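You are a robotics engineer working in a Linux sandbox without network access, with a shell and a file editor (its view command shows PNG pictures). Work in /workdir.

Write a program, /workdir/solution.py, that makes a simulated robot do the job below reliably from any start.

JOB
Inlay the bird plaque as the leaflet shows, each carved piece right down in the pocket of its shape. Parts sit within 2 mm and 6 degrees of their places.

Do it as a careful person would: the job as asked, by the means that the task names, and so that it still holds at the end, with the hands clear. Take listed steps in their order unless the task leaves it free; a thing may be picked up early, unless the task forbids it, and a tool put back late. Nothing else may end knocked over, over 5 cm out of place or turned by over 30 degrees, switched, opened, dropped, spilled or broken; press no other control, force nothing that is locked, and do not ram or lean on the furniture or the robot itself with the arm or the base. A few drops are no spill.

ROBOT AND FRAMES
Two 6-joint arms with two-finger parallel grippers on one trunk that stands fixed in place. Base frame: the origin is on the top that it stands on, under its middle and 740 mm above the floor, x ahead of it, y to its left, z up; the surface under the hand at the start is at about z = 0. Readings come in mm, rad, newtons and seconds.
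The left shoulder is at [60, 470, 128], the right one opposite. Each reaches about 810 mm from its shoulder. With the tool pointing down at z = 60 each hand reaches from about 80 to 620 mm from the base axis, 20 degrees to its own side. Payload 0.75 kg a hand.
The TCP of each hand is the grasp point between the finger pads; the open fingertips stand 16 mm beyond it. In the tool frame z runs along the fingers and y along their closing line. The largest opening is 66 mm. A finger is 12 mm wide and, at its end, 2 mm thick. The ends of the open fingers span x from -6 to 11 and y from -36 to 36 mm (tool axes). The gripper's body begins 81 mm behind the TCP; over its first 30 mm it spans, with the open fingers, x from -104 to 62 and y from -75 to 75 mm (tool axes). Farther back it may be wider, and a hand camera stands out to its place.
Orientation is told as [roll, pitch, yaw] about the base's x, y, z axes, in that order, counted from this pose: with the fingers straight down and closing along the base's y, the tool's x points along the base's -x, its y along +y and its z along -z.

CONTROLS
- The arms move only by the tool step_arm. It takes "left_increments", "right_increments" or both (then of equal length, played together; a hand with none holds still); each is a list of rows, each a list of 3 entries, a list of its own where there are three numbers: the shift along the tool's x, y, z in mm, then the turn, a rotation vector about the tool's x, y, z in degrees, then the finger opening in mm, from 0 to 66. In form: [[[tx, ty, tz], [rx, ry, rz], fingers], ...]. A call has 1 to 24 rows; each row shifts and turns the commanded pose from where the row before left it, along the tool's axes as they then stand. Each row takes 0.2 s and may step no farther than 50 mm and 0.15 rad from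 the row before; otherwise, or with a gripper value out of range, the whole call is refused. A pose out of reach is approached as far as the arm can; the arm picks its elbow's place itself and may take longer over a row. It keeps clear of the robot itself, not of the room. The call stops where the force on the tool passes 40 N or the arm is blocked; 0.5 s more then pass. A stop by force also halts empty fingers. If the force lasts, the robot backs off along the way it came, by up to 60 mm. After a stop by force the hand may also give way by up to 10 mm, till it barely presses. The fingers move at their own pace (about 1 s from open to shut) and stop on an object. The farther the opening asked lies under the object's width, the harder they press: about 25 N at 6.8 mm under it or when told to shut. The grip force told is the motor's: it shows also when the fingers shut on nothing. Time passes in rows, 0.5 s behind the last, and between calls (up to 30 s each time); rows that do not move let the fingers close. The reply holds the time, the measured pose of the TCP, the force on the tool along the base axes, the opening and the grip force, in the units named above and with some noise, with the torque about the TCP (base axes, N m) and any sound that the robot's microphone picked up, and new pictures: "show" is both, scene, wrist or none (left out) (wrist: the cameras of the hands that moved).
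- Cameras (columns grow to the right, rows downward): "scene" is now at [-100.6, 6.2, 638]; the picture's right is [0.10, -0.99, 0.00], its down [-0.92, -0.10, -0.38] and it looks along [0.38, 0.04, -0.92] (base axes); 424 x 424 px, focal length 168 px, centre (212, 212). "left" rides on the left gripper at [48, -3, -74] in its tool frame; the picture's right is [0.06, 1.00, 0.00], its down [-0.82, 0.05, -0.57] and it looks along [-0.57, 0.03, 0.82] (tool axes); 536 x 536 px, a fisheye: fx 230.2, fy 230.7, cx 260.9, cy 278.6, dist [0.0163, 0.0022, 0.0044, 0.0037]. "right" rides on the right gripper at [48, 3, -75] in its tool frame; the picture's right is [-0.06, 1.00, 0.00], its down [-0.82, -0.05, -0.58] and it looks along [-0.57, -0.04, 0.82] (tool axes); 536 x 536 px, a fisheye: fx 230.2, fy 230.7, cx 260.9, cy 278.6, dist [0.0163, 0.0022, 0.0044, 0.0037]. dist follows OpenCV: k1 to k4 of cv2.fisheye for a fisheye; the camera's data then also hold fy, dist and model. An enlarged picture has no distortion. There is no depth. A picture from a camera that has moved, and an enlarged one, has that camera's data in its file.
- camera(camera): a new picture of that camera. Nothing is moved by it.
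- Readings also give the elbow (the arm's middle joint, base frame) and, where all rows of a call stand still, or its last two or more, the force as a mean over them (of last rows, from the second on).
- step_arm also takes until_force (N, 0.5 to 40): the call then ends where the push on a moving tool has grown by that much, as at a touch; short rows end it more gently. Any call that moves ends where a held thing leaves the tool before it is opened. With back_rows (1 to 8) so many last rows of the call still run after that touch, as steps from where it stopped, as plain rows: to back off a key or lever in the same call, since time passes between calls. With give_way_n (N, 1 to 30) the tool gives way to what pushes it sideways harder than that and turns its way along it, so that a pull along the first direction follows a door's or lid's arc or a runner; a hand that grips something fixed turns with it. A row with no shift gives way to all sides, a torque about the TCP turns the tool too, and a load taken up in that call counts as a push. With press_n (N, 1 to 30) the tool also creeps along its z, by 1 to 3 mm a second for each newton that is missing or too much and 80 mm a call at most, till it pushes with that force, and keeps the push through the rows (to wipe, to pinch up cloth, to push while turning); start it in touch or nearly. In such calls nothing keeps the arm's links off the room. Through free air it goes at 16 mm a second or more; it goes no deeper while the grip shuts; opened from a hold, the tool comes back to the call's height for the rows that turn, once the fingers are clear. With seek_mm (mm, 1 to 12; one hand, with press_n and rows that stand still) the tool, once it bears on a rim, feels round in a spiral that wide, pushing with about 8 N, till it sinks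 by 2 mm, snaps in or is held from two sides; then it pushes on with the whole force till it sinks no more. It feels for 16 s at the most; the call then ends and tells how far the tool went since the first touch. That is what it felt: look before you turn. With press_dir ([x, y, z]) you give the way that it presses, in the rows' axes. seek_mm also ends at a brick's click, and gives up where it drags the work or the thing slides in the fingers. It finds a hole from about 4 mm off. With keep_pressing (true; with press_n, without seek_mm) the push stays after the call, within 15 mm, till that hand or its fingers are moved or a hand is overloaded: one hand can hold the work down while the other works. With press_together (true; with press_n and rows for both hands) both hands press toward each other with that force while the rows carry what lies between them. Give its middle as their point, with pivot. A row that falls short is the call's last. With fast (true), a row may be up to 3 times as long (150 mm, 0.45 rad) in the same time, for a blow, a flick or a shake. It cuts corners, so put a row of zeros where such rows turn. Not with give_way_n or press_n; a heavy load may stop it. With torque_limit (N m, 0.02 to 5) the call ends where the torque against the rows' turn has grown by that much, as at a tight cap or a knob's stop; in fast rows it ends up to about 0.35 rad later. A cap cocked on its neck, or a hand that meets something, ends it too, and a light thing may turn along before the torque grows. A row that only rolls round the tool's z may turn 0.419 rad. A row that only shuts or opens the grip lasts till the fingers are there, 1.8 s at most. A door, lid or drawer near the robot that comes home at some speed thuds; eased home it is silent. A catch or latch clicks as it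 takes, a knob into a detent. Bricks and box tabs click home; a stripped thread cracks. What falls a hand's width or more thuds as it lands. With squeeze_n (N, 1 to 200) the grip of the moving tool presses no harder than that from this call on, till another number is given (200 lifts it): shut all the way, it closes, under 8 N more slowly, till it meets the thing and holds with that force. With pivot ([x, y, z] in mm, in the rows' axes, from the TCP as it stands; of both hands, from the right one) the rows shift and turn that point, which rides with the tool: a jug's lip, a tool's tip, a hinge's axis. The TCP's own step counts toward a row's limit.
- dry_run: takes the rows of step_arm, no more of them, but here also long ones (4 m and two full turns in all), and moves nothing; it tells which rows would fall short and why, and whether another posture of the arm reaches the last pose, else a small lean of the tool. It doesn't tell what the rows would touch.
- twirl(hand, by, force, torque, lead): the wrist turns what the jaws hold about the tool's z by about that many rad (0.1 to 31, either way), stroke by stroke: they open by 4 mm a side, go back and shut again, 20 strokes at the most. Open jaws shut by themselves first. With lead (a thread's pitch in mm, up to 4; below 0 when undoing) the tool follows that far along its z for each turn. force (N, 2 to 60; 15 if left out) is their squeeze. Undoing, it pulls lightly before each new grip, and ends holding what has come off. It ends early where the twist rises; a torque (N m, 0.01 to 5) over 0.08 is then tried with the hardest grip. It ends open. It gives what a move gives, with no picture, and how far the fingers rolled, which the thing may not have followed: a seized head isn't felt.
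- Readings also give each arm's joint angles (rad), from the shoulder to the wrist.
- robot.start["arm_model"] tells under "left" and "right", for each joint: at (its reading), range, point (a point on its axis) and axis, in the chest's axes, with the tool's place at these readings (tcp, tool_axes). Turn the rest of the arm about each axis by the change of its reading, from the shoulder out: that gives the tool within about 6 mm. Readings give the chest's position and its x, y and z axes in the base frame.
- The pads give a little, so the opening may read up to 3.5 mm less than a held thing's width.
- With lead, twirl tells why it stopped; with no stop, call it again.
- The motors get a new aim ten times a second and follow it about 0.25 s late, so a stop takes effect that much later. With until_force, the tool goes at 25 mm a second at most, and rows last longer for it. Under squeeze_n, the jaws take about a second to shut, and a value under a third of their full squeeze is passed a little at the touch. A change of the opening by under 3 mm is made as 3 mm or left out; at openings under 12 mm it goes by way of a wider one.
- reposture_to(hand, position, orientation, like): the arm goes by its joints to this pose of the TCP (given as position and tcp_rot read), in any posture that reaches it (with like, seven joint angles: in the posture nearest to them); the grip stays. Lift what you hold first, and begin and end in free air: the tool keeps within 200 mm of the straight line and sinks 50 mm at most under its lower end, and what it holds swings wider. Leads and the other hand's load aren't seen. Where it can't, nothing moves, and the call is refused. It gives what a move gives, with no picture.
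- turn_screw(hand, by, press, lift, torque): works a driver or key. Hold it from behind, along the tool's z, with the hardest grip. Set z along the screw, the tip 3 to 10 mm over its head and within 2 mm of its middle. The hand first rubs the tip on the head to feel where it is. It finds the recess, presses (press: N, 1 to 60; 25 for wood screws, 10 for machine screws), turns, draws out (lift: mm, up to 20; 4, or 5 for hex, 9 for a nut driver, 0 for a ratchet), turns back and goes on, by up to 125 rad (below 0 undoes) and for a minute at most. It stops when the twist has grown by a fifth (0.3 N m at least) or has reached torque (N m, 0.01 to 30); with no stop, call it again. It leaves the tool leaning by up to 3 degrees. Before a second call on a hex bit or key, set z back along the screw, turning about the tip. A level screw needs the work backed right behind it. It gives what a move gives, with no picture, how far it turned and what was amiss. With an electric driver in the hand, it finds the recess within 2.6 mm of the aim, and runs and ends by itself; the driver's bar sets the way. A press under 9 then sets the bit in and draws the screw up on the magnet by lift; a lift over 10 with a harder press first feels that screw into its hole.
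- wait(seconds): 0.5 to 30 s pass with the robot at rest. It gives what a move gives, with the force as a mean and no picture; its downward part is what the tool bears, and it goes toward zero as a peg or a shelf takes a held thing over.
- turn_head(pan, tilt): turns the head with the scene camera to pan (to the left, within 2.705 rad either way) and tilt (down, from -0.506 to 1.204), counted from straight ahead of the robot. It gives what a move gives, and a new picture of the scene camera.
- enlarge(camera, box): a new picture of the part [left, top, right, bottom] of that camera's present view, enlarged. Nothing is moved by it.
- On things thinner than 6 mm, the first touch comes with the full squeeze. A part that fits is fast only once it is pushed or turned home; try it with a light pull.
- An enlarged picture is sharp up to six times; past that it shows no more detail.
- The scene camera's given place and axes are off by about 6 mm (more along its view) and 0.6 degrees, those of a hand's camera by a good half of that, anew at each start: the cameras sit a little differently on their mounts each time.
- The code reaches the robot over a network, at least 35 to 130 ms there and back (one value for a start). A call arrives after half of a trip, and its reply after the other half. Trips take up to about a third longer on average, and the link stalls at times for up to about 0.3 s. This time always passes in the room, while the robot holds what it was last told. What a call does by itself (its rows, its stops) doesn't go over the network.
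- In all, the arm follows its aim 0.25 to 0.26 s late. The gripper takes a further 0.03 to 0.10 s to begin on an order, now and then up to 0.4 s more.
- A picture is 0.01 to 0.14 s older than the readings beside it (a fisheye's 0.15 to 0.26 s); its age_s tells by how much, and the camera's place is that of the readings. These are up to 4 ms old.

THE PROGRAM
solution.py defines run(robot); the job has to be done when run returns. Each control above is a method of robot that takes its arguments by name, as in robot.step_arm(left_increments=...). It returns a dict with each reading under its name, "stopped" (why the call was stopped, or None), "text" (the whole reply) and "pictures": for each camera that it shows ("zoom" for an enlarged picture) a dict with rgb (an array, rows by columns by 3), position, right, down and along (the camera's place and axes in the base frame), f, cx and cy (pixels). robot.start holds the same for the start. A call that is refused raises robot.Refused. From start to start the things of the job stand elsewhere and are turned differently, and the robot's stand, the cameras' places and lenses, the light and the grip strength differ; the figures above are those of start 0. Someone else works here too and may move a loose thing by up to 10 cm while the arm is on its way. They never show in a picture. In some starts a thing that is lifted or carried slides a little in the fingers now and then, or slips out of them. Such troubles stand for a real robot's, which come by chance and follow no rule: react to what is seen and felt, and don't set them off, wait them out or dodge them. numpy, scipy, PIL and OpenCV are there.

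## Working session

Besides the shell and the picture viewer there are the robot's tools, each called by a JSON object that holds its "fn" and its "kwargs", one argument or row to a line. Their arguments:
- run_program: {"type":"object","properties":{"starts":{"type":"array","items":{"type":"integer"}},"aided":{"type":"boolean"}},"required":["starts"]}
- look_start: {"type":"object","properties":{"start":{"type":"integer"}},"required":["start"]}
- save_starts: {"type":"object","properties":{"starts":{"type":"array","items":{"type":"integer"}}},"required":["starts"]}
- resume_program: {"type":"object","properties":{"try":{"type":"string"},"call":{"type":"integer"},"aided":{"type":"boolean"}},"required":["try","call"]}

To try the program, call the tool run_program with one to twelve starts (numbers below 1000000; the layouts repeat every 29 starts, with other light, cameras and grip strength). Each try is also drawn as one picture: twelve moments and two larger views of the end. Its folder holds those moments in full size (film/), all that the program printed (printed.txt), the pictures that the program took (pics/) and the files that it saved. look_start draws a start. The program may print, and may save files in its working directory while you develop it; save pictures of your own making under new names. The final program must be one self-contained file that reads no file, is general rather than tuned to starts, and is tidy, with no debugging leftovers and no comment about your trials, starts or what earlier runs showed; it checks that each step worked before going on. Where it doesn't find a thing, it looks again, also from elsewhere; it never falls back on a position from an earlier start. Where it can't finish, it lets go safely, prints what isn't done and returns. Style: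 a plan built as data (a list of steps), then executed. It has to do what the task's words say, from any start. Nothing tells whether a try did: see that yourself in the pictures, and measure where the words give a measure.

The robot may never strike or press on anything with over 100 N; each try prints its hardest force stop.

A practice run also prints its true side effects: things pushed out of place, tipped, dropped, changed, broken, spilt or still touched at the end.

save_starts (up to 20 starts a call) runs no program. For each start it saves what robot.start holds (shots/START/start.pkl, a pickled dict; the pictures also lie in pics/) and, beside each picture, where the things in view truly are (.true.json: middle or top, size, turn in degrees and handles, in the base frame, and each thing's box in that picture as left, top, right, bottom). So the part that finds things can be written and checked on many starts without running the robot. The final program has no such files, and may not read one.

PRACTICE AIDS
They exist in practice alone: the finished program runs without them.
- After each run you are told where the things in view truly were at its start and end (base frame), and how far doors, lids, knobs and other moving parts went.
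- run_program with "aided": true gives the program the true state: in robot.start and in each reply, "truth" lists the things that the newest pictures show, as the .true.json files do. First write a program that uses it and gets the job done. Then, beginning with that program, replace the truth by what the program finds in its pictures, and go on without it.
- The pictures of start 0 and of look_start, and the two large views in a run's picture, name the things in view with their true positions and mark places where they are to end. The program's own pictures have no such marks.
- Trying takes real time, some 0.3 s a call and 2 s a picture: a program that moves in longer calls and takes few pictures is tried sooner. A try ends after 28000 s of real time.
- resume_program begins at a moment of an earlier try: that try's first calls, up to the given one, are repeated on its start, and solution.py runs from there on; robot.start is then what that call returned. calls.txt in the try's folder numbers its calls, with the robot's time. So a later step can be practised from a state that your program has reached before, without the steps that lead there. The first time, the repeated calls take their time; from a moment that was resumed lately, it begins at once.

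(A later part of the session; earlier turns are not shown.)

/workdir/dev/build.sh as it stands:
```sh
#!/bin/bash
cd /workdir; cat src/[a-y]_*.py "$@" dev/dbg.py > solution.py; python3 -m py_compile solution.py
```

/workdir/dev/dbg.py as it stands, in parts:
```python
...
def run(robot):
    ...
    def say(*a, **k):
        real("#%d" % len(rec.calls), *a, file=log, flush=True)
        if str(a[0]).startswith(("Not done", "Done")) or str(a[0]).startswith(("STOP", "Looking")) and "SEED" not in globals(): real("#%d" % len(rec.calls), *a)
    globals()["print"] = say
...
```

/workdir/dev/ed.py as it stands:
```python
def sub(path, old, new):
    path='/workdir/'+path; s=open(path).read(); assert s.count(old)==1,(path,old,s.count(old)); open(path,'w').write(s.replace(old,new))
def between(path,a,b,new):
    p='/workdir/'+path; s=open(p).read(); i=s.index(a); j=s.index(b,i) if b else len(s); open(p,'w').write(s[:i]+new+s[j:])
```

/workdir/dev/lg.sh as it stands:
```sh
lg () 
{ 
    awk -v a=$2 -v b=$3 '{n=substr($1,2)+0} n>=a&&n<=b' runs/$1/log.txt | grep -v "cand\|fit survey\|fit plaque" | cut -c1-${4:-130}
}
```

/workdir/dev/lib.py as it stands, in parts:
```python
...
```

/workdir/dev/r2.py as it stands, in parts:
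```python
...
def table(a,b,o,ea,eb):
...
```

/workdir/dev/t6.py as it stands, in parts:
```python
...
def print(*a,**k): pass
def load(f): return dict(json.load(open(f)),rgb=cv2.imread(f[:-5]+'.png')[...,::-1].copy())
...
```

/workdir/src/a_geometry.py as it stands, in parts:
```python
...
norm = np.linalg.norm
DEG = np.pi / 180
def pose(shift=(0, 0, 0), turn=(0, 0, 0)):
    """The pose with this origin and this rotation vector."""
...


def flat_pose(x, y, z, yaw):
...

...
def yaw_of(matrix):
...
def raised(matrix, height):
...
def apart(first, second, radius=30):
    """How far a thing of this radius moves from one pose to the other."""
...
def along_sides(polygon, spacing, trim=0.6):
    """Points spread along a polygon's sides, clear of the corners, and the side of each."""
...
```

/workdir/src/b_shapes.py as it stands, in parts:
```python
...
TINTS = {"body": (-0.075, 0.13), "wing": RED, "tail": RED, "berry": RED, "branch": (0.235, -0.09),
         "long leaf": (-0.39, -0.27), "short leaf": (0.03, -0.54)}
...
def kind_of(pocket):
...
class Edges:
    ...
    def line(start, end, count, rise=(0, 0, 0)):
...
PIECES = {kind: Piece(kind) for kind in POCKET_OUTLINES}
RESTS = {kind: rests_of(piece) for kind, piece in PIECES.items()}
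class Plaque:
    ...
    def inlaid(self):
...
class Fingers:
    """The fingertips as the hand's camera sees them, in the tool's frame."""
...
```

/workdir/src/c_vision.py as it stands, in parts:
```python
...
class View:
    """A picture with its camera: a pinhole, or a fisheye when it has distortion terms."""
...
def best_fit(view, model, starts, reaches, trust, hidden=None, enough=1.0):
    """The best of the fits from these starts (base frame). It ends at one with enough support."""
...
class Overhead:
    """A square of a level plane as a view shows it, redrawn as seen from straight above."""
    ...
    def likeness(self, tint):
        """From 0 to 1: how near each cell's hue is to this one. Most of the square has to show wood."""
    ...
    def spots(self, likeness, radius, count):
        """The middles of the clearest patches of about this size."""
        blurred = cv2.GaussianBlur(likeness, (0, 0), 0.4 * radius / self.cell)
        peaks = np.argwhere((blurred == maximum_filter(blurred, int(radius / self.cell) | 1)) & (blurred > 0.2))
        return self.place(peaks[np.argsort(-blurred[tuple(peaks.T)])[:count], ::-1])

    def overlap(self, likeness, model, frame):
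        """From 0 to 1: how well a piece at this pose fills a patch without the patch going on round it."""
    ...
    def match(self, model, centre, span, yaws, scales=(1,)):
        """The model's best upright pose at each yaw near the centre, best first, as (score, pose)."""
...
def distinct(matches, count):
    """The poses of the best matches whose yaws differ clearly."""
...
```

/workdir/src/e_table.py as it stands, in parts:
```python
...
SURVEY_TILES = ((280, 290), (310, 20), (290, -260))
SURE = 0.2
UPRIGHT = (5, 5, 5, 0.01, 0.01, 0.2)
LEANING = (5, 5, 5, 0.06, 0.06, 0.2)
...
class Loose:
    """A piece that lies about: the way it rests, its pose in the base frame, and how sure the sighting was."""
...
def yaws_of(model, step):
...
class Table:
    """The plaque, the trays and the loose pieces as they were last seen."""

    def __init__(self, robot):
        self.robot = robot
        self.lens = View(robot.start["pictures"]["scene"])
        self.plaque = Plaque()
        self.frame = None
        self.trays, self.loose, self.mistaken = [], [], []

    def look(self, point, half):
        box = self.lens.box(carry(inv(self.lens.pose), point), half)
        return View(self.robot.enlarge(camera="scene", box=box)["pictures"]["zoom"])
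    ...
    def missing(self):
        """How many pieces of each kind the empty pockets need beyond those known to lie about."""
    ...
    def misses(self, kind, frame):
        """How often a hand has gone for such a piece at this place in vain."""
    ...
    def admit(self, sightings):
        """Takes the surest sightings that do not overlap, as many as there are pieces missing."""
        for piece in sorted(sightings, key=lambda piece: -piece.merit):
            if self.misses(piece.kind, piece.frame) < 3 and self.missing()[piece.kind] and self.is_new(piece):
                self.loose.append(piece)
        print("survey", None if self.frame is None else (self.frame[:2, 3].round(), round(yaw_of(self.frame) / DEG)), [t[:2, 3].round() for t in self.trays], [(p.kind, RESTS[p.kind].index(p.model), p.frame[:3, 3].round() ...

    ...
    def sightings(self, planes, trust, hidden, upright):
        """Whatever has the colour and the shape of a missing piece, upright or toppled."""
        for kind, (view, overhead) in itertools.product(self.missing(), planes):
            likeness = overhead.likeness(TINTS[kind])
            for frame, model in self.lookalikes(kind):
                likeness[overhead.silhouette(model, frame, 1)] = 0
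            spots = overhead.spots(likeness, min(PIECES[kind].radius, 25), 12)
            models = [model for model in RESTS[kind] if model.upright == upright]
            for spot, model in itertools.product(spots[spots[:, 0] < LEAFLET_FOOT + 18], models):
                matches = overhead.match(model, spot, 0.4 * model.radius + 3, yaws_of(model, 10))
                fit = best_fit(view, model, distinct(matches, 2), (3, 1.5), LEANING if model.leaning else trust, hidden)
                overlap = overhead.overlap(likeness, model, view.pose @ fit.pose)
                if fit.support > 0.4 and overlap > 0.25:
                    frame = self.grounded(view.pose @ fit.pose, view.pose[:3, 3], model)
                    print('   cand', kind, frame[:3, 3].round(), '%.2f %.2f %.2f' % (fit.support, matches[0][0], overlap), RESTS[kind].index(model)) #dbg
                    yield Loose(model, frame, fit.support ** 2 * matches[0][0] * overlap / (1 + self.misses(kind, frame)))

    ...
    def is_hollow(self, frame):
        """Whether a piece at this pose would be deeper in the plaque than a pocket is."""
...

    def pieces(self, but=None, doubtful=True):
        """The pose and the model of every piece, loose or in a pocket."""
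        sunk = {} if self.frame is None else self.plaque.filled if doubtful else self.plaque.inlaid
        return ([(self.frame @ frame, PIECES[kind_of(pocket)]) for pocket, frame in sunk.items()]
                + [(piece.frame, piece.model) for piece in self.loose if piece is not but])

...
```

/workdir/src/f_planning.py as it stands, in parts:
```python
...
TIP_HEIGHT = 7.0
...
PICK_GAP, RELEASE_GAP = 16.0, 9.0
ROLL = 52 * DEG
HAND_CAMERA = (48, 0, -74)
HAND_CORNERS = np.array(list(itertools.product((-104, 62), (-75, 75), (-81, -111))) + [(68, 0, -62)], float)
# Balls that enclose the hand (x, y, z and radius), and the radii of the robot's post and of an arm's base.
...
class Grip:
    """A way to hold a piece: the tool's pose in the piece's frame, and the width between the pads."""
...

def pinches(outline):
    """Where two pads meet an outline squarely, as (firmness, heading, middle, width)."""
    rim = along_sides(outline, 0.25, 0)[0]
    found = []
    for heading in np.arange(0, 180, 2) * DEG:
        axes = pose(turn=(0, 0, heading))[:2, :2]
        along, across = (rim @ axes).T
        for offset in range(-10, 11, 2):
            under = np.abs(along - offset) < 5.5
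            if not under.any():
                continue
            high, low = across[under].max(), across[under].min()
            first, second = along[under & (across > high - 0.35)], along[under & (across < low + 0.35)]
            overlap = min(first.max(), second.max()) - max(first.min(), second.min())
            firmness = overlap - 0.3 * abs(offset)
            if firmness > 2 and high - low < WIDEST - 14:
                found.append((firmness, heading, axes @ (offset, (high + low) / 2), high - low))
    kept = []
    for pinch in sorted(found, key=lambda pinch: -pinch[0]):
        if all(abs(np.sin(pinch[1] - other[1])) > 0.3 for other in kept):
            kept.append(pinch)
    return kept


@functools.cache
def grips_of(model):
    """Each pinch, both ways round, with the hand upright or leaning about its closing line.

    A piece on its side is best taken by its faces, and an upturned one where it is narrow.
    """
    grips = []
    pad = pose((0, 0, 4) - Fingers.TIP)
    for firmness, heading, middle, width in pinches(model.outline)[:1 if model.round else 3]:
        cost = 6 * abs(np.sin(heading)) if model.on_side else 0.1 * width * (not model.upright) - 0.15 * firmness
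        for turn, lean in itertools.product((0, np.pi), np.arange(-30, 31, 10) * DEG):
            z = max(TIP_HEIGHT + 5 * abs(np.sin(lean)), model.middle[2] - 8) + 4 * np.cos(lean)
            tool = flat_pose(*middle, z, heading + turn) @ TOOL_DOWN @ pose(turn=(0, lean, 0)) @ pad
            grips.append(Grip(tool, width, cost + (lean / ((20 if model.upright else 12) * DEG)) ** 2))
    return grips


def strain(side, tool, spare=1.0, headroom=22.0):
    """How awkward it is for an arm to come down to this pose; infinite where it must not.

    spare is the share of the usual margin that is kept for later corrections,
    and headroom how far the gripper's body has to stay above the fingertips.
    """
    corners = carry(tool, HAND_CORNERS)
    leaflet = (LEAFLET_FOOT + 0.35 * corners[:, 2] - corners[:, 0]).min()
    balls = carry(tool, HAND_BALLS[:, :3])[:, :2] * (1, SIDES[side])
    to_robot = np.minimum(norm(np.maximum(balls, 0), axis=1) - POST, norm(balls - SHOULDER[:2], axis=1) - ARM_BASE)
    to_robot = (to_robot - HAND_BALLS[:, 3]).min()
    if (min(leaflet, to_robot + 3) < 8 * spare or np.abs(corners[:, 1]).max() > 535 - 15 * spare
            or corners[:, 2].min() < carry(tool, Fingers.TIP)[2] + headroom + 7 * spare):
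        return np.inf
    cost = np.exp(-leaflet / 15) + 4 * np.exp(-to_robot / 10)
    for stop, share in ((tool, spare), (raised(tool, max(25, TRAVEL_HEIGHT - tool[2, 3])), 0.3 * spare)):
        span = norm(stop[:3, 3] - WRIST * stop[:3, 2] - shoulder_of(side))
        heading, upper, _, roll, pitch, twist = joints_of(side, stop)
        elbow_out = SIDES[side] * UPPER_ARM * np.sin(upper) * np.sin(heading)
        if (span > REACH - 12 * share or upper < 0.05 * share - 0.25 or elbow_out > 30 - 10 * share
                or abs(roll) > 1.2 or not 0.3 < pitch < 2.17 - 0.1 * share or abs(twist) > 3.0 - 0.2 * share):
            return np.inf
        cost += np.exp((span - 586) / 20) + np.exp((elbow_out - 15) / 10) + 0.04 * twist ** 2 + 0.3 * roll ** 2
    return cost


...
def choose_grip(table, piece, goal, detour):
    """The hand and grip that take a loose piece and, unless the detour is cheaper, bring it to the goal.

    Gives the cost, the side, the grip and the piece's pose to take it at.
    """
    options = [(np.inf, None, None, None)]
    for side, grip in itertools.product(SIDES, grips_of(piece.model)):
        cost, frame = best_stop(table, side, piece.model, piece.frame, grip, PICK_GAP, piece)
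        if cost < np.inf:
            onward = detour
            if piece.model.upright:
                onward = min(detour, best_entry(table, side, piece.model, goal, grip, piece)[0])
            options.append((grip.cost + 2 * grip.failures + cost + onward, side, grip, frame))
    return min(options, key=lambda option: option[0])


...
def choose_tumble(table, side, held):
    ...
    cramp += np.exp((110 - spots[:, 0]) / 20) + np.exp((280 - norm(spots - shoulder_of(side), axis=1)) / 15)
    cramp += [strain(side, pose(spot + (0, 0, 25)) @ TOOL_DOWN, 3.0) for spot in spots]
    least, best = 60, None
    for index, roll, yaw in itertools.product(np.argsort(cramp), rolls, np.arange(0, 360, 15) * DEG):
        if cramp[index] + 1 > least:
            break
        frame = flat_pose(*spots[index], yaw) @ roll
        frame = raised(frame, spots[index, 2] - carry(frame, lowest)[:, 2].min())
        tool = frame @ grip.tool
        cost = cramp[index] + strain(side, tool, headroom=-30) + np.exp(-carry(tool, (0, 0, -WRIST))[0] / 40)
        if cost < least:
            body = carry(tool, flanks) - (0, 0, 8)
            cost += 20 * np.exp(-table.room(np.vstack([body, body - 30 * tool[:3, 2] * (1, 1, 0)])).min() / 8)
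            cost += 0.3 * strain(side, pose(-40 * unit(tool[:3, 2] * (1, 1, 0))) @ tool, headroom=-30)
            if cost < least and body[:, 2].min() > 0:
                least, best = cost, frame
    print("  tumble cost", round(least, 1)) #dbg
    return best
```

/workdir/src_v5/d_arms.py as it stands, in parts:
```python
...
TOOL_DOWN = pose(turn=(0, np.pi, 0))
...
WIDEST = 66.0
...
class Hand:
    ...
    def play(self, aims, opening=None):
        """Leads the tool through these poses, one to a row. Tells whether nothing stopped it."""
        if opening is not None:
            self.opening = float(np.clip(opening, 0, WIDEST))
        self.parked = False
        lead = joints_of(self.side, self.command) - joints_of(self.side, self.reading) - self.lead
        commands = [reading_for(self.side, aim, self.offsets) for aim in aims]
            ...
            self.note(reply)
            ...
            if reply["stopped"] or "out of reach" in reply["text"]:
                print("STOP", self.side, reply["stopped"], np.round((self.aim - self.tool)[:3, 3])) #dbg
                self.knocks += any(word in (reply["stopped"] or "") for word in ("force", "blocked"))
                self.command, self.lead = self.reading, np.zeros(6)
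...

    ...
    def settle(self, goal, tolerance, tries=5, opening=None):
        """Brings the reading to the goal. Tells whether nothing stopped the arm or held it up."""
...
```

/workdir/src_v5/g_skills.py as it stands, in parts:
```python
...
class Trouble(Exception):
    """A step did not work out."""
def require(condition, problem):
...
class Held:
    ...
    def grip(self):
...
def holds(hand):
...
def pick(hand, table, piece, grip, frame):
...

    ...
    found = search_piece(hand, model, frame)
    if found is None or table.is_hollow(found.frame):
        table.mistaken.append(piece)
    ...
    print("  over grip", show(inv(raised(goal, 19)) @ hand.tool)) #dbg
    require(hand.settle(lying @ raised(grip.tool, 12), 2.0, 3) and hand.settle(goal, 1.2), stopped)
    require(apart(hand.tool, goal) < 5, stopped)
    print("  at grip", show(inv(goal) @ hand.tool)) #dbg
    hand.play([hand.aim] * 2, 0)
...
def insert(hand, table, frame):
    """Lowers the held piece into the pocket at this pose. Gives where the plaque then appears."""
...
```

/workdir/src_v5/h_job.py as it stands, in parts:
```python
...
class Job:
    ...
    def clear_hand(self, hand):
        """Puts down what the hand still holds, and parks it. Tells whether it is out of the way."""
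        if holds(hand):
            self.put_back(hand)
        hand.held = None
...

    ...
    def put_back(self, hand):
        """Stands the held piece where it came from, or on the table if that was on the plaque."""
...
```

View /workdir/pics/body_likeness.png

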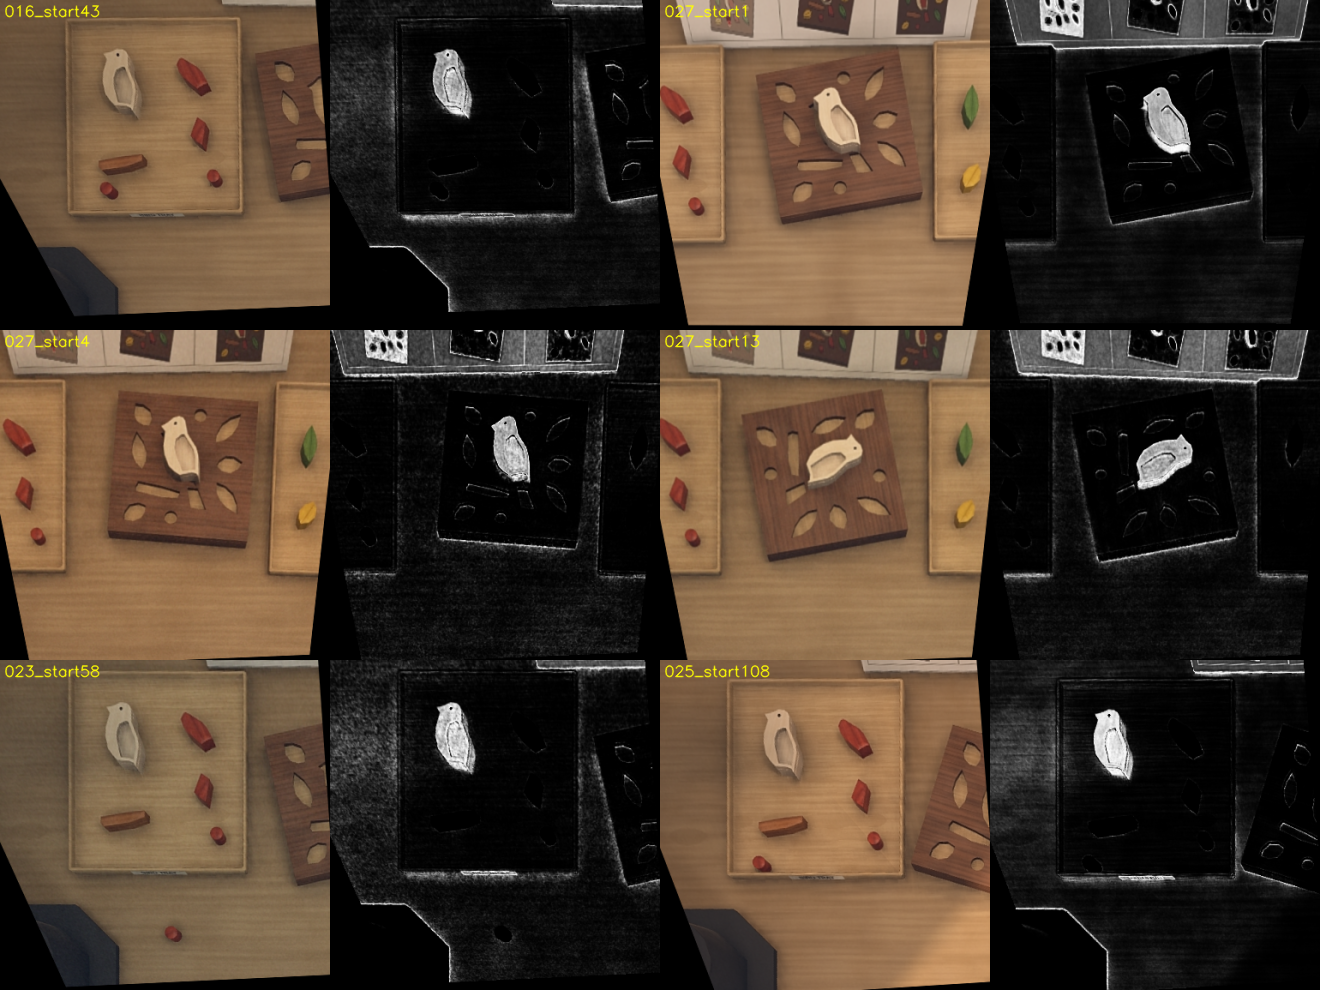

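```bash
cd /workdir && cat > /tmp/d43.py <<'EOF'
exec(open('/workdir/dev/t6.py').read().split("if __name__")[0])
run='016_start43'
fs=sorted(glob.glob('/workdir/runs/'+run+'/pics/*_zoom.json'),key=lambda f:int(f.split('/')[-1].split('_')[0]))
fs=[f for f in fs[:30] if json.load(open(f))['position'][2]>550]; builtins.print(fs)
v=View(load(fs[0])); o=Overhead(v,(*SURVEY_TILES[0],23),240,1.25); L=o.likeness(TINTS['body']); m=PIECES['body']
for spot in o.spots(L,25,12):
    M=o.match(m,spot,0.4*m.radius+3,yaws_of(m,10)); fit=best_fit(v,m,distinct(M,2),(3,1.5),UPRIGHT)
    builtins.print(spot.round(),[(round(float(s),2),round(yaw_of(f)/DEG),f[:2,3].round().tolist()) for s,f in M[:3]],round(fit.support,2),round(float(o.overlap(L,m,v.pose@fit.pose)),2))
EOF
python3 /tmp/d43.py; grep -m3 "cand body" runs/016_start43/log.txt
```

```text
['/workdir/runs/016_start43/pics/015_zoom.json', '/workdir/runs/016_start43/pics/016_zoom.json', '/workdir/runs/016_start43/pics/017_zoom.json']
[376. 348.  23.] [(0.41, -100, [399.0, 356.0]), (0.37, -90, [399.0, 358.0]), (0.33, 80, [386.0, 356.0])] 0.53 0.58
[520. 154.  23.] [(0.24, -20, [498.0, 144.0]), (0.21, 160, [530.0, 158.0]), (0.2, -30, [498.0, 145.0])] 0.5 0.25
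[520. 188.  23.] [(0.22, -20, [498.0, 165.0]), (0.21, -100, [498.0, 205.0]), (0.2, -90, [498.0, 210.0])] 0.38 0.13
[201. 359.  23.] [(0.3, 160, [224.0, 340.0]), (0.27, 150, [224.0, 351.0]), (0.26, 170, [224.0, 375.0])] 0.4 0.12
[202. 304.  23.] [(0.3, 160, [225.0, 321.0]), (0.29, 150, [225.0, 322.0]), (0.28, 140, [225.0, 319.0])] 0.46 0.11
[201. 401.  23.] [(0.29, 160, [224.0, 379.0]), (0.27, 140, [224.0, 400.0]), (0.26, 150, [222.0, 399.0])] 0.42 0.14
[396. 161.  23.] [(0.31, -20, [410.0, 139.0]), (0.3, -30, [414.0, 139.0]), (0.3, 70, [406.0, 164.0])] 0.63 0.09
[364. 444.  23.] [(0.22, -110, [384.0, 451.0]), (0.22, -100, [341.0, 454.0]), (0.2, -120, [382.0, 449.0])] 0.35 0.08
[379. 489.  23.] [(0.17, -110, [379.0, 466.0]), (0.17, -100, [356.0, 466.0]), (0.16, 80, [362.0, 469.0])] 0.24 0.16
#15    cand body [403. 356.   6.] 0.91 0.59 0.67
```

```bash
cd /workdir && python3 - <<'EOF'
import sys; sys.path.insert(0,'dev')
from ed import sub,between
sub('src/c_vision.py',"& (blurred > 0.2))","& (blurred > 0.15))")
sub('src/e_table.py',"overhead.spots(likeness, min(PIECES[kind].radius, 25), 12)","overhead.spots(likeness, PIECES[kind].radius, 12)")
sub('src/e_table.py',"0.4 * model.radius + 3, yaws_of","0.5 * model.radius + 3, yaws_of")
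sub('src/e_table.py',"overlap > 0.25:","overlap > 0.3:")
sub('src/e_table.py',"yield Loose(model, frame, fit.support ** 2 * matches[0][0] * overlap / (1 + self.misses(kind, frame)))",
 "yield Loose(model, frame, fit.support ** 2 * matches[0][0] * overlap / 2 ** self.misses(kind, frame))")
sub('src/e_table.py',"if self.misses(piece.kind, piece.frame) < 3 and self.missing()","if piece.merit > FAINT and self.missing()")
sub('src/e_table.py',"SURE = 0.2\n","FAINT, SURE = 0.05, 0.2\n")
# never pull an inlaid piece out for another pocket
sub('src/e_table.py',"    def pieces(self, but=None",
'''    def is_inlaid(self, piece):
        return any(kind_of(pocket) == piece.kind and apart(self.frame @ frame, piece.frame, 0) < 13
                   for pocket, frame in self.plaque.inlaid.items())

    def pieces(self, but=None''')
sub('src/g_skills.py',"if found is None or table.is_hollow(found.frame):","if found is None or table.is_hollow(found.frame) or table.is_inlaid(found):")
# whatever is still between the fingers is set down before they open
sub('src/h_job.py',"        if holds(hand):\n            self.put_back(hand)","        if hand.held and hand.width > 8:\n            self.put_back(hand)")
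# makeshift pinches
between('src/f_planning.py',"def pinches(","def strain(",
'''def pinches(outline):
    """Where two pads can close on an outline, as (firmness, heading, middle, width), the firmest first.

    The firmness is above zero where the pads meet it squarely.
    """
    rim = along_sides(outline, 0.25, 0)[0]
    found = []
    for heading in np.arange(0, 180, 2) * DEG:
        axes = pose(turn=(0, 0, heading))[:2, :2]
        along, across = (rim @ axes).T
        for offset in range(-10, 11, 2):
            under = np.abs(along - offset) < 5.5
            if not under.any():
                continue
            high, low = across[under].max(), across[under].min()
            first, second = along[under & (across > high - 0.35)], along[under & (across < low + 0.35)]
            overlap = min(first.max(), second.max()) - max(first.min(), second.min())
            firmness = overlap - 0.3 * abs(offset) - 2
            if high - low < WIDEST - (14 if firmness > 0 else 8):
                found.append((firmness, heading, axes @ (offset, (high + low) / 2), high - low))
    kept = []
    for pinch in sorted(found, key=lambda pinch: -pinch[0]):
        if all(abs(np.sin(pinch[1] - other[1])) > 0.3 for other in kept):
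            kept.append(pinch)
    return kept


@functools.cache
def grips_of(model):
    """Each pinch, both ways round, with the hand upright or leaning about its closing line.

    A piece on its side is best taken by its faces, and an upturned one where it is narrow.
    Pinches other than the firmest are a last resort.
    """
    grips = []
    pad = pose((0, 0, 4) - Fingers.TIP)
    for rank, (firmness, heading, middle, width) in enumerate(pinches(model.outline)[:1 if model.round else None]):
        cost = 6 * abs(np.sin(heading)) if model.on_side else 0.1 * width * (not model.upright) - 0.15 * firmness
        cost += LAST_RESORT * (rank > 2 or firmness <= 0)
        for turn, lean in itertools.product((0, np.pi), np.arange(-30, 31, 10) * DEG):
            z = max(TIP_HEIGHT + 5 * abs(np.sin(lean)), model.middle[2] - 8) + 4 * np.cos(lean)
            tool = flat_pose(*middle, z, heading + turn) @ TOOL_DOWN @ pose(turn=(0, lean, 0)) @ pad
            grips.append(Grip(tool, width, cost + (lean / ((20 if model.upright else 12) * DEG)) ** 2))
    return grips


''')
sub('src/f_planning.py',"ROLL = 52 * DEG\n","ROLL = 52 * DEG\nLAST_RESORT = 40.0\n")
EOF
cat > /tmp/pin.py <<'EOF'
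exec(open('/workdir/dev/lib.py').read())
for k in PIECES:
    for m in RESTS[k][:1]+RESTS[k][2:3]:
        print(k,m.on_side,[(round(float(f),1),round(h/DEG),round(float(w)),round(float(norm(c)))) for f,h,c,w in pinches(m.outline)])
class Rb: start=pickle.load(open('/workdir/shots/1/start.pkl','rb'))
T=Table(Rb()); T.frame=flat_pose(355,0,0,-80*DEG); T.trays=[flat_pose(360,290,0,0),flat_pose(360,-280,0,0)]
for k,x,y in (('long leaf',491,-33),('short leaf',503,107),('short leaf',486,-34),('branch',490,20),('berry',505,0)):
  for m in (RESTS[k][0],RESTS[k][2]):
    t=time.time(); print(k,m.on_side,x,y,[round(min(999,float(choose_grip(T,Loose(m,flat_pose(x,y,0,a*DEG)),T.frame,8)[0]))) for a in range(0,180,15)],'%.2fs'%((time.time()-t)/12))
EOF
python3 /tmp/pin.py
```

```text
body False [(1.2, 118, 44, 2), (-1.3, 100, 46, 0), (-4.2, 138, 47, 11), (-6.6, 82, 52, 2), (-11.1, 164, 57, 13)]
body True [(8.7, 0, 20, 0), (-10.7, 162, 24, 0), (-10.7, 18, 24, 0), (-10.9, 64, 57, 18), (-10.9, 116, 57, 18), (-11.9, 144, 32, 0), (-11.9, 36, 32, 0)]
wing False [(3.5, 112, 25, 0), (2.3, 6, 51, 2), (-1.3, 24, 55, 0), (-4.2, 168, 39, 9), (-4.3, 92, 26, 10), (-4.8, 42, 43, 11), (-8.6, 130, 27, 0), (-9.1, 150, 33, 11), (-10.7, 74, 34, 2)]
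wing True [(8.7, 0, 17, 0), (8.6, 90, 30, 0), (-1.8, 120, 34, 0), (-1.8, 60, 34, 0), (-5.0, 138, 23, 11), (-5.0, 42, 23, 11), (-9.1, 156, 21, 11), (-9.1, 24, 21, 11)]
tail False [(1.4, 110, 18, 1), (0.6, 172, 29, 1), (-1.5, 44, 41, 0), (-3.4, 150, 23, 6), (-3.9, 128, 20, 10), (-4.6, 26, 32, 11), (-4.9, 62, 28, 12), (-10.3, 80, 25, 11)]
tail True [(8.7, 0, 18, 0), (8.7, 90, 29, 1), (-1.6, 58, 34, 1), (-1.6, 122, 34, 1), (-4.6, 142, 23, 11), (-4.6, 38, 23, 11), (-7.8, 20, 21, 10), (-7.8, 160, 21, 10)]
branch False [(8.7, 172, 15, 0), (-3.8, 68, 52, 8), (-4.4, 94, 57, 10), (-8.5, 112, 35, 15), (-9.8, 50, 36, 15), (-10.0, 10, 19, 2), (-10.5, 154, 19, 0), (-11.6, 28, 26, 0), (-11.9, 134, 26, 0)]
branch True [(8.8, 0, 17, 0), (-4.3, 70, 51, 11), (-4.3, 110, 51, 11), (-10.9, 20, 22, 0), (-10.9, 160, 22, 0), (-12.0, 38, 30, 0), (-12.0, 142, 30, 0)]
long leaf False [(5.2, 10, 21, 0), (1.7, 166, 21, 0), (-1.8, 90, 55, 1), (-7.0, 28, 23, 10), (-7.7, 108, 38, 12), (-8.3, 144, 25, 10), (-8.3, 72, 38, 12), (-11.0, 54, 35, 0), (-11.2, 126, 36, 0)]
long leaf True [(8.8, 0, 17, 0), (-0.3, 94, 54, 8), (-0.9, 74, 56, 1), (-4.3, 114, 42, 10), (-7.5, 56, 35, 13), (-10.8, 160, 22, 0), (-10.8, 20, 22, 0), (-10.9, 132, 32, 13), (-12.0, 38, 30, 0)]
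short leaf False [(4.9, 22, 25, 0), (1.6, 166, 24, 0), (-1.3, 90, 38, 0), (-1.5, 4, 25, 0), (-2.1, 128, 28, 6), (-2.8, 146, 25, 6), (-3.5, 44, 27, 8), (-4.8, 70, 31, 10), (-5.1, 108, 32, 10)]
short leaf True [(8.8, 0, 17, 0), (8.6, 90, 36, 0), (-1.3, 114, 39, 0), (-1.3, 66, 39, 0), (-5.6, 48, 26, 11), (-5.6, 132, 26, 11), (-10.5, 30, 23, 11), (-10.5, 150, 23, 11)]
berry False [(3.0, 12, 18, 0), (3.0, 102, 18, 0), (3.0, 78, 18, 0), (3.0, 168, 18, 0), (2.8, 34, 18, 0), (2.8, 124, 18, 0), (2.8, 146, 18, 0), (2.8, 56, 18, 0)]
berry True [(8.5, 90, 18, 0), (8.5, 0, 17, 0), (-1.3, 48, 25, 0), (-1.3, 132, 25, 0), (-4.2, 160, 18, 10), (-4.2, 20, 18, 10), (-4.3, 114, 21, 8), (-4.3, 66, 21, 8)]
long leaf False 491 -33 [10, 10, 11, 11, 53, 53, 52, 51, 52, 53, 12, 11] 0.01s
long leaf True 491 -33 [13, 13, 15, 57, 60, 60, 58, 59, 58, 57, 16, 16] 0.01s
short leaf False 503 107 [11, 11, 11, 51, 51, 51, 51, 51, 52, 51, 10, 10] 0.01s
short leaf True 503 107 [15, 15, 999, 58, 60, 21, 21, 21, 59, 56, 55, 15] 0.01s
short leaf False 486 -34 [10, 11, 10, 11, 51, 52, 51, 51, 52, 19, 11, 10] 0.01s
short leaf True 486 -34 [13, 12, 15, 58, 53, 28, 19, 18, 22, 61, 22, 16] 0.01s
branch False 490 20 [10, 11, 11, 53, 53, 52, 52, 52, 53, 53, 53, 10] 0.01s
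branch True 490 20 [16, 16, 16, 58, 60, 62, 59, 58, 59, 57, 15, 13] 0.01s
berry False 505 0 [12, 12, 12, 12, 12, 12, 12, 12, 12, 12, 12, 12] 0.05s
berry True 505 0 [58, 16, 60, 61, 61, 22, 999, 22, 61, 61, 60, 16] 0.01s
```

```bash
cd /workdir && python3 - <<'EOF'
import sys; sys.path.insert(0,'dev')
from ed import sub,between
sub('src/f_planning.py','''            firmness = overlap - 0.3 * abs(offset) - 2
            if high - low < WIDEST - (14 if firmness > 0 else 8):
''','''            firmness = (overlap if high - low < WIDEST - 14 else min(overlap, 2)) - 2 - 0.3 * abs(offset)
            if high - low < WIDEST - 8:
''')
sub('src/f_planning.py',"The firmness is above zero where the pads meet it squarely.","The firmness is above zero where the pads meet it squarely and have room to spare.")
EOF
source dev/lg.sh
for s in 1 4 7; do echo "== $s"; grep -B7 "hand was stopped with the berry\|hand was stopped at the short" runs/027_start$s/log.txt | grep -v "cand\|fit survey\|fit plaque\|^#[0-9]* survey" | cut -c1-140 | head -34; done
```

```text
== 1
#795   seen berry [4.60 0.44 -0.48 | -0.1 -0.1 -0.0]
#798   fit refit berry 798_zoom 0.89 59
#798   over grip [-0.62 0.81 1.48 | -0.1 -0.3 -0.1]
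#804   at grip [0.59 0.48 -0.18 | -0.1 0.1 0.0]
#807   fit refit berry 807_zoom 0.83 43
#807   held berry 0.83 moved [0.17 0.06 0.01 | 0.0 0.0 -0.0] width 16.9 18.0
#808 STOP left stopped in row 5 (left hand): the held thing left the tool; the commanded pose is now the measured one [ 344. -208.  -13.]
#808 Looking again: the hand was stopped with the berry.
== 4
#1536   fit refit berry 1536_zoom 0.85 39
#1536   held berry 0.85 moved [-0.65 -0.25 0.54 | 0.3 -0.1 0.0] width 16.6 18.0
#1539   fit refit berry 1539_zoom 0.83 38
#1539   held berry 0.83 moved [-0.04 0.06 0.03 | -0.1 -0.4 -0.0] width 16.8 18.0
#1540   plaque seen [0.39 0.01 -0.71 | 0.0 0.3 0.2]
#1544 Looking again: the hand was stopped with the berry.
--
#1576   fit refit berry 1576_zoom 0.83 45
#1576   held berry 0.83 moved [-0.04 -0.10 -0.29 | 0.1 -0.3 -0.0] width 16.8 18.0
#1579   fit refit berry 1579_zoom 0.85 39
#1579   held berry 0.85 moved [-0.09 0.01 0.10 | -0.0 -0.3 0.0] width 16.8 18.0
#1580   plaque seen [0.15 -0.05 -0.65 | 0.0 0.3 0.1]
#1584 Looking again: the hand was stopped with the berry.
--
#1632   fit refit berry 1632_zoom 0.83 38
#1632   held berry 0.83 moved [-0.37 -0.10 0.17 | -0.1 0.5 0.0] width 16.8 18.0
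#1635   fit refit berry 1635_zoom 0.83 38
#1635   held berry 0.83 moved [0.05 0.01 0.01 | 0.3 -0.7 0.0] width 16.8 18.0
#1636   plaque seen [0.08 -0.25 -0.67 | 0.0 0.3 0.1]
#1641 Looking again: the hand was stopped with the berry.
== 7
#1206  grip left 24.8 10 width 24 at [365. 163.   2.] short leaf 1
#1208   fit search short leaf 1208_zoom 0.92 112
#1208   rests 1 -> 1 [0.57, 0.92, 0, 0, 0, 0, 0, 0, 0, 0, 0, 0, 0, 0] tilt 1
#1208   TRUTH [(4, 180, [361.0, 163.0, 9.0])] 
#1208   seen short leaf [-0.48 -0.24 -0.25 | -0.1 1.4 -0.4]
#1211   fit refit short leaf 1211_zoom 0.91 100
#1211   over grip [0.12 -0.10 0.28 | -0.1 0.1 0.1]
#1217 Looking again: the hand was stopped at the short leaf.
--
#1224  grip left 23.7 10 width 24 at [363. 165.   2.] short leaf 1
#1227   fit search short leaf 1227_zoom 0.96 123
#1227   rests 1 -> 1 [0.47, 0.96, 0, 0, 0, 0, 0, 0, 0, 0, 0, 0, 0, 0] tilt 1
#1227   TRUTH [(4, 180, [359.0, 164.0, 9.0])] 
#1227   seen short leaf [-0.55 -0.16 0.01 | -0.8 -0.5 0.3]
#1230   fit refit short leaf 1230_zoom 0.84 111
#1230   over grip [0.29 -0.46 -0.78 | 0.1 0.0 -0.4]
#1236 Looking again: the hand was stopped at the short leaf.
--
#1243  grip left 25.4 0 width 24 at [360. 166.   2.] short leaf 1
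#1246   fit search short leaf 1246_zoom 0.91 119
#1246   rests 1 -> 1 [0.55, 0.91, 0, 0, 0, 0, 0, 0, 0, 0, 0, 0, 0, 0] tilt 1
#1246   TRUTH [(3, 180, [357.0, 166.0, 9.0])] 
#1246   seen short leaf [0.61 -0.15 -0.72 | -0.4 0.8 0.1]
#1249   fit refit short leaf 1249_zoom 0.83 114
#1249   over grip [0.26 0.05 0.71 | -0.1 -0.1 0.1]
#1254 Looking again: the hand was stopped at the short leaf.
--
#1261  grip left 22.8 0 width 24 at [361. 167.   1.] short leaf 1
#1264   fit search short leaf 1264_zoom 0.94 115
#1264   rests 1 -> 1 [0.54, 0.94, 0, 0, 0, 0, 0, 0, 0, 0, 0, 0, 0, 0] tilt 1
#1264   TRUTH [(5, 180, [356.0, 167.0, 9.0])] 
#1264   seen short leaf [-0.45 -0.31 0.72 | -1.1 -0.3 -0.2]
#1267   fit refit short leaf 1267_zoom 0.83 110
#1267   over grip [0.45 0.54 0.69 | -0.2 0.0 -0.6]
```

```bash
cd /workdir && python3 - <<'EOF'
import sys; sys.path.insert(0,'dev')
from ed import sub,between
sub('src/e_table.py',"self.trays, self.loose, self.mistaken = [], [], []","self.trays, self.loose = [], []\n        self.mistaken, self.blocked = [], []")
sub('src/e_table.py','''    """The plaque, the trays and the loose pieces as they were last seen."""''',
'''    """The plaque, the trays and the loose pieces as they were last seen.

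    mistaken lists sightings that a hand went for in vain, and blocked the poses that it could not come down to.
    """''')
sub('src/f_planning.py',"""            options.append((grip.cost + 2 * grip.failures + cost + onward, side, grip, frame))""",
"""            tool = frame @ grip.tool
            blocks = sum(apart(tool, other, 0) < 18 and abs(tool[:3, 1] @ other[:3, 1]) > 0.96 for other in table.blocked)
            options.append((grip.cost + 2 * grip.failures + 25 * blocks + cost + onward, side, grip, frame))""")
sub('src/g_skills.py',"""    require(hand.settle(lying @ raised(grip.tool, 12), 2.0, 3) and hand.settle(goal, 1.2), stopped)
    require(apart(hand.tool, goal) < 5, stopped)
""","""    if not (hand.settle(lying @ raised(grip.tool, 12), 2.0, 3) and hand.settle(goal, 1.2) and apart(hand.tool, goal) < 5):
        table.blocked.append(goal)
        raise Trouble(stopped)
""")
sub('src/d_arms.py',"""                print("STOP", self.side, reply["stopped"], np.round((self.aim - self.tool)[:3, 3])) #dbg
""","""                print(f"The {self.side} hand fell short: {reply['stopped'] or 'out of reach'}.")
""")
sub('dev/dbg.py','''("Not done", "Done")''','''("Not done", "Done", "The ")''')
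EOF
(time python3 dev/t6.py) 2>&1 | grep -v "{} \[('berry', 0" ; python3 dev/t5.py "c['run'][:3] in ('022','024') and c['n']>40"; dev/build.sh dev/x_drop.py
```

```text
73 runs, time 3.1
body [0.15 0.25 0.29 0.36]
wing [0.44 0.51 0.54 0.59]
tail [0.43 0.44 0.47 0.51]
branch [0.29 0.36 0.44 0.51]
long leaf [0.4  0.43 0.47 0.51]
short leaf [0.29 0.4  0.43 0.47]
berry [0.29 0.4  0.48 0.52]

real	1m54.135s
user	3m43.497s
sys	0m0.998s
77 surveys; odd pieces 86 miss 1 false 2 time 6.8
022_start2 1342 MISS(berry t90 [132, 369, 9])
```

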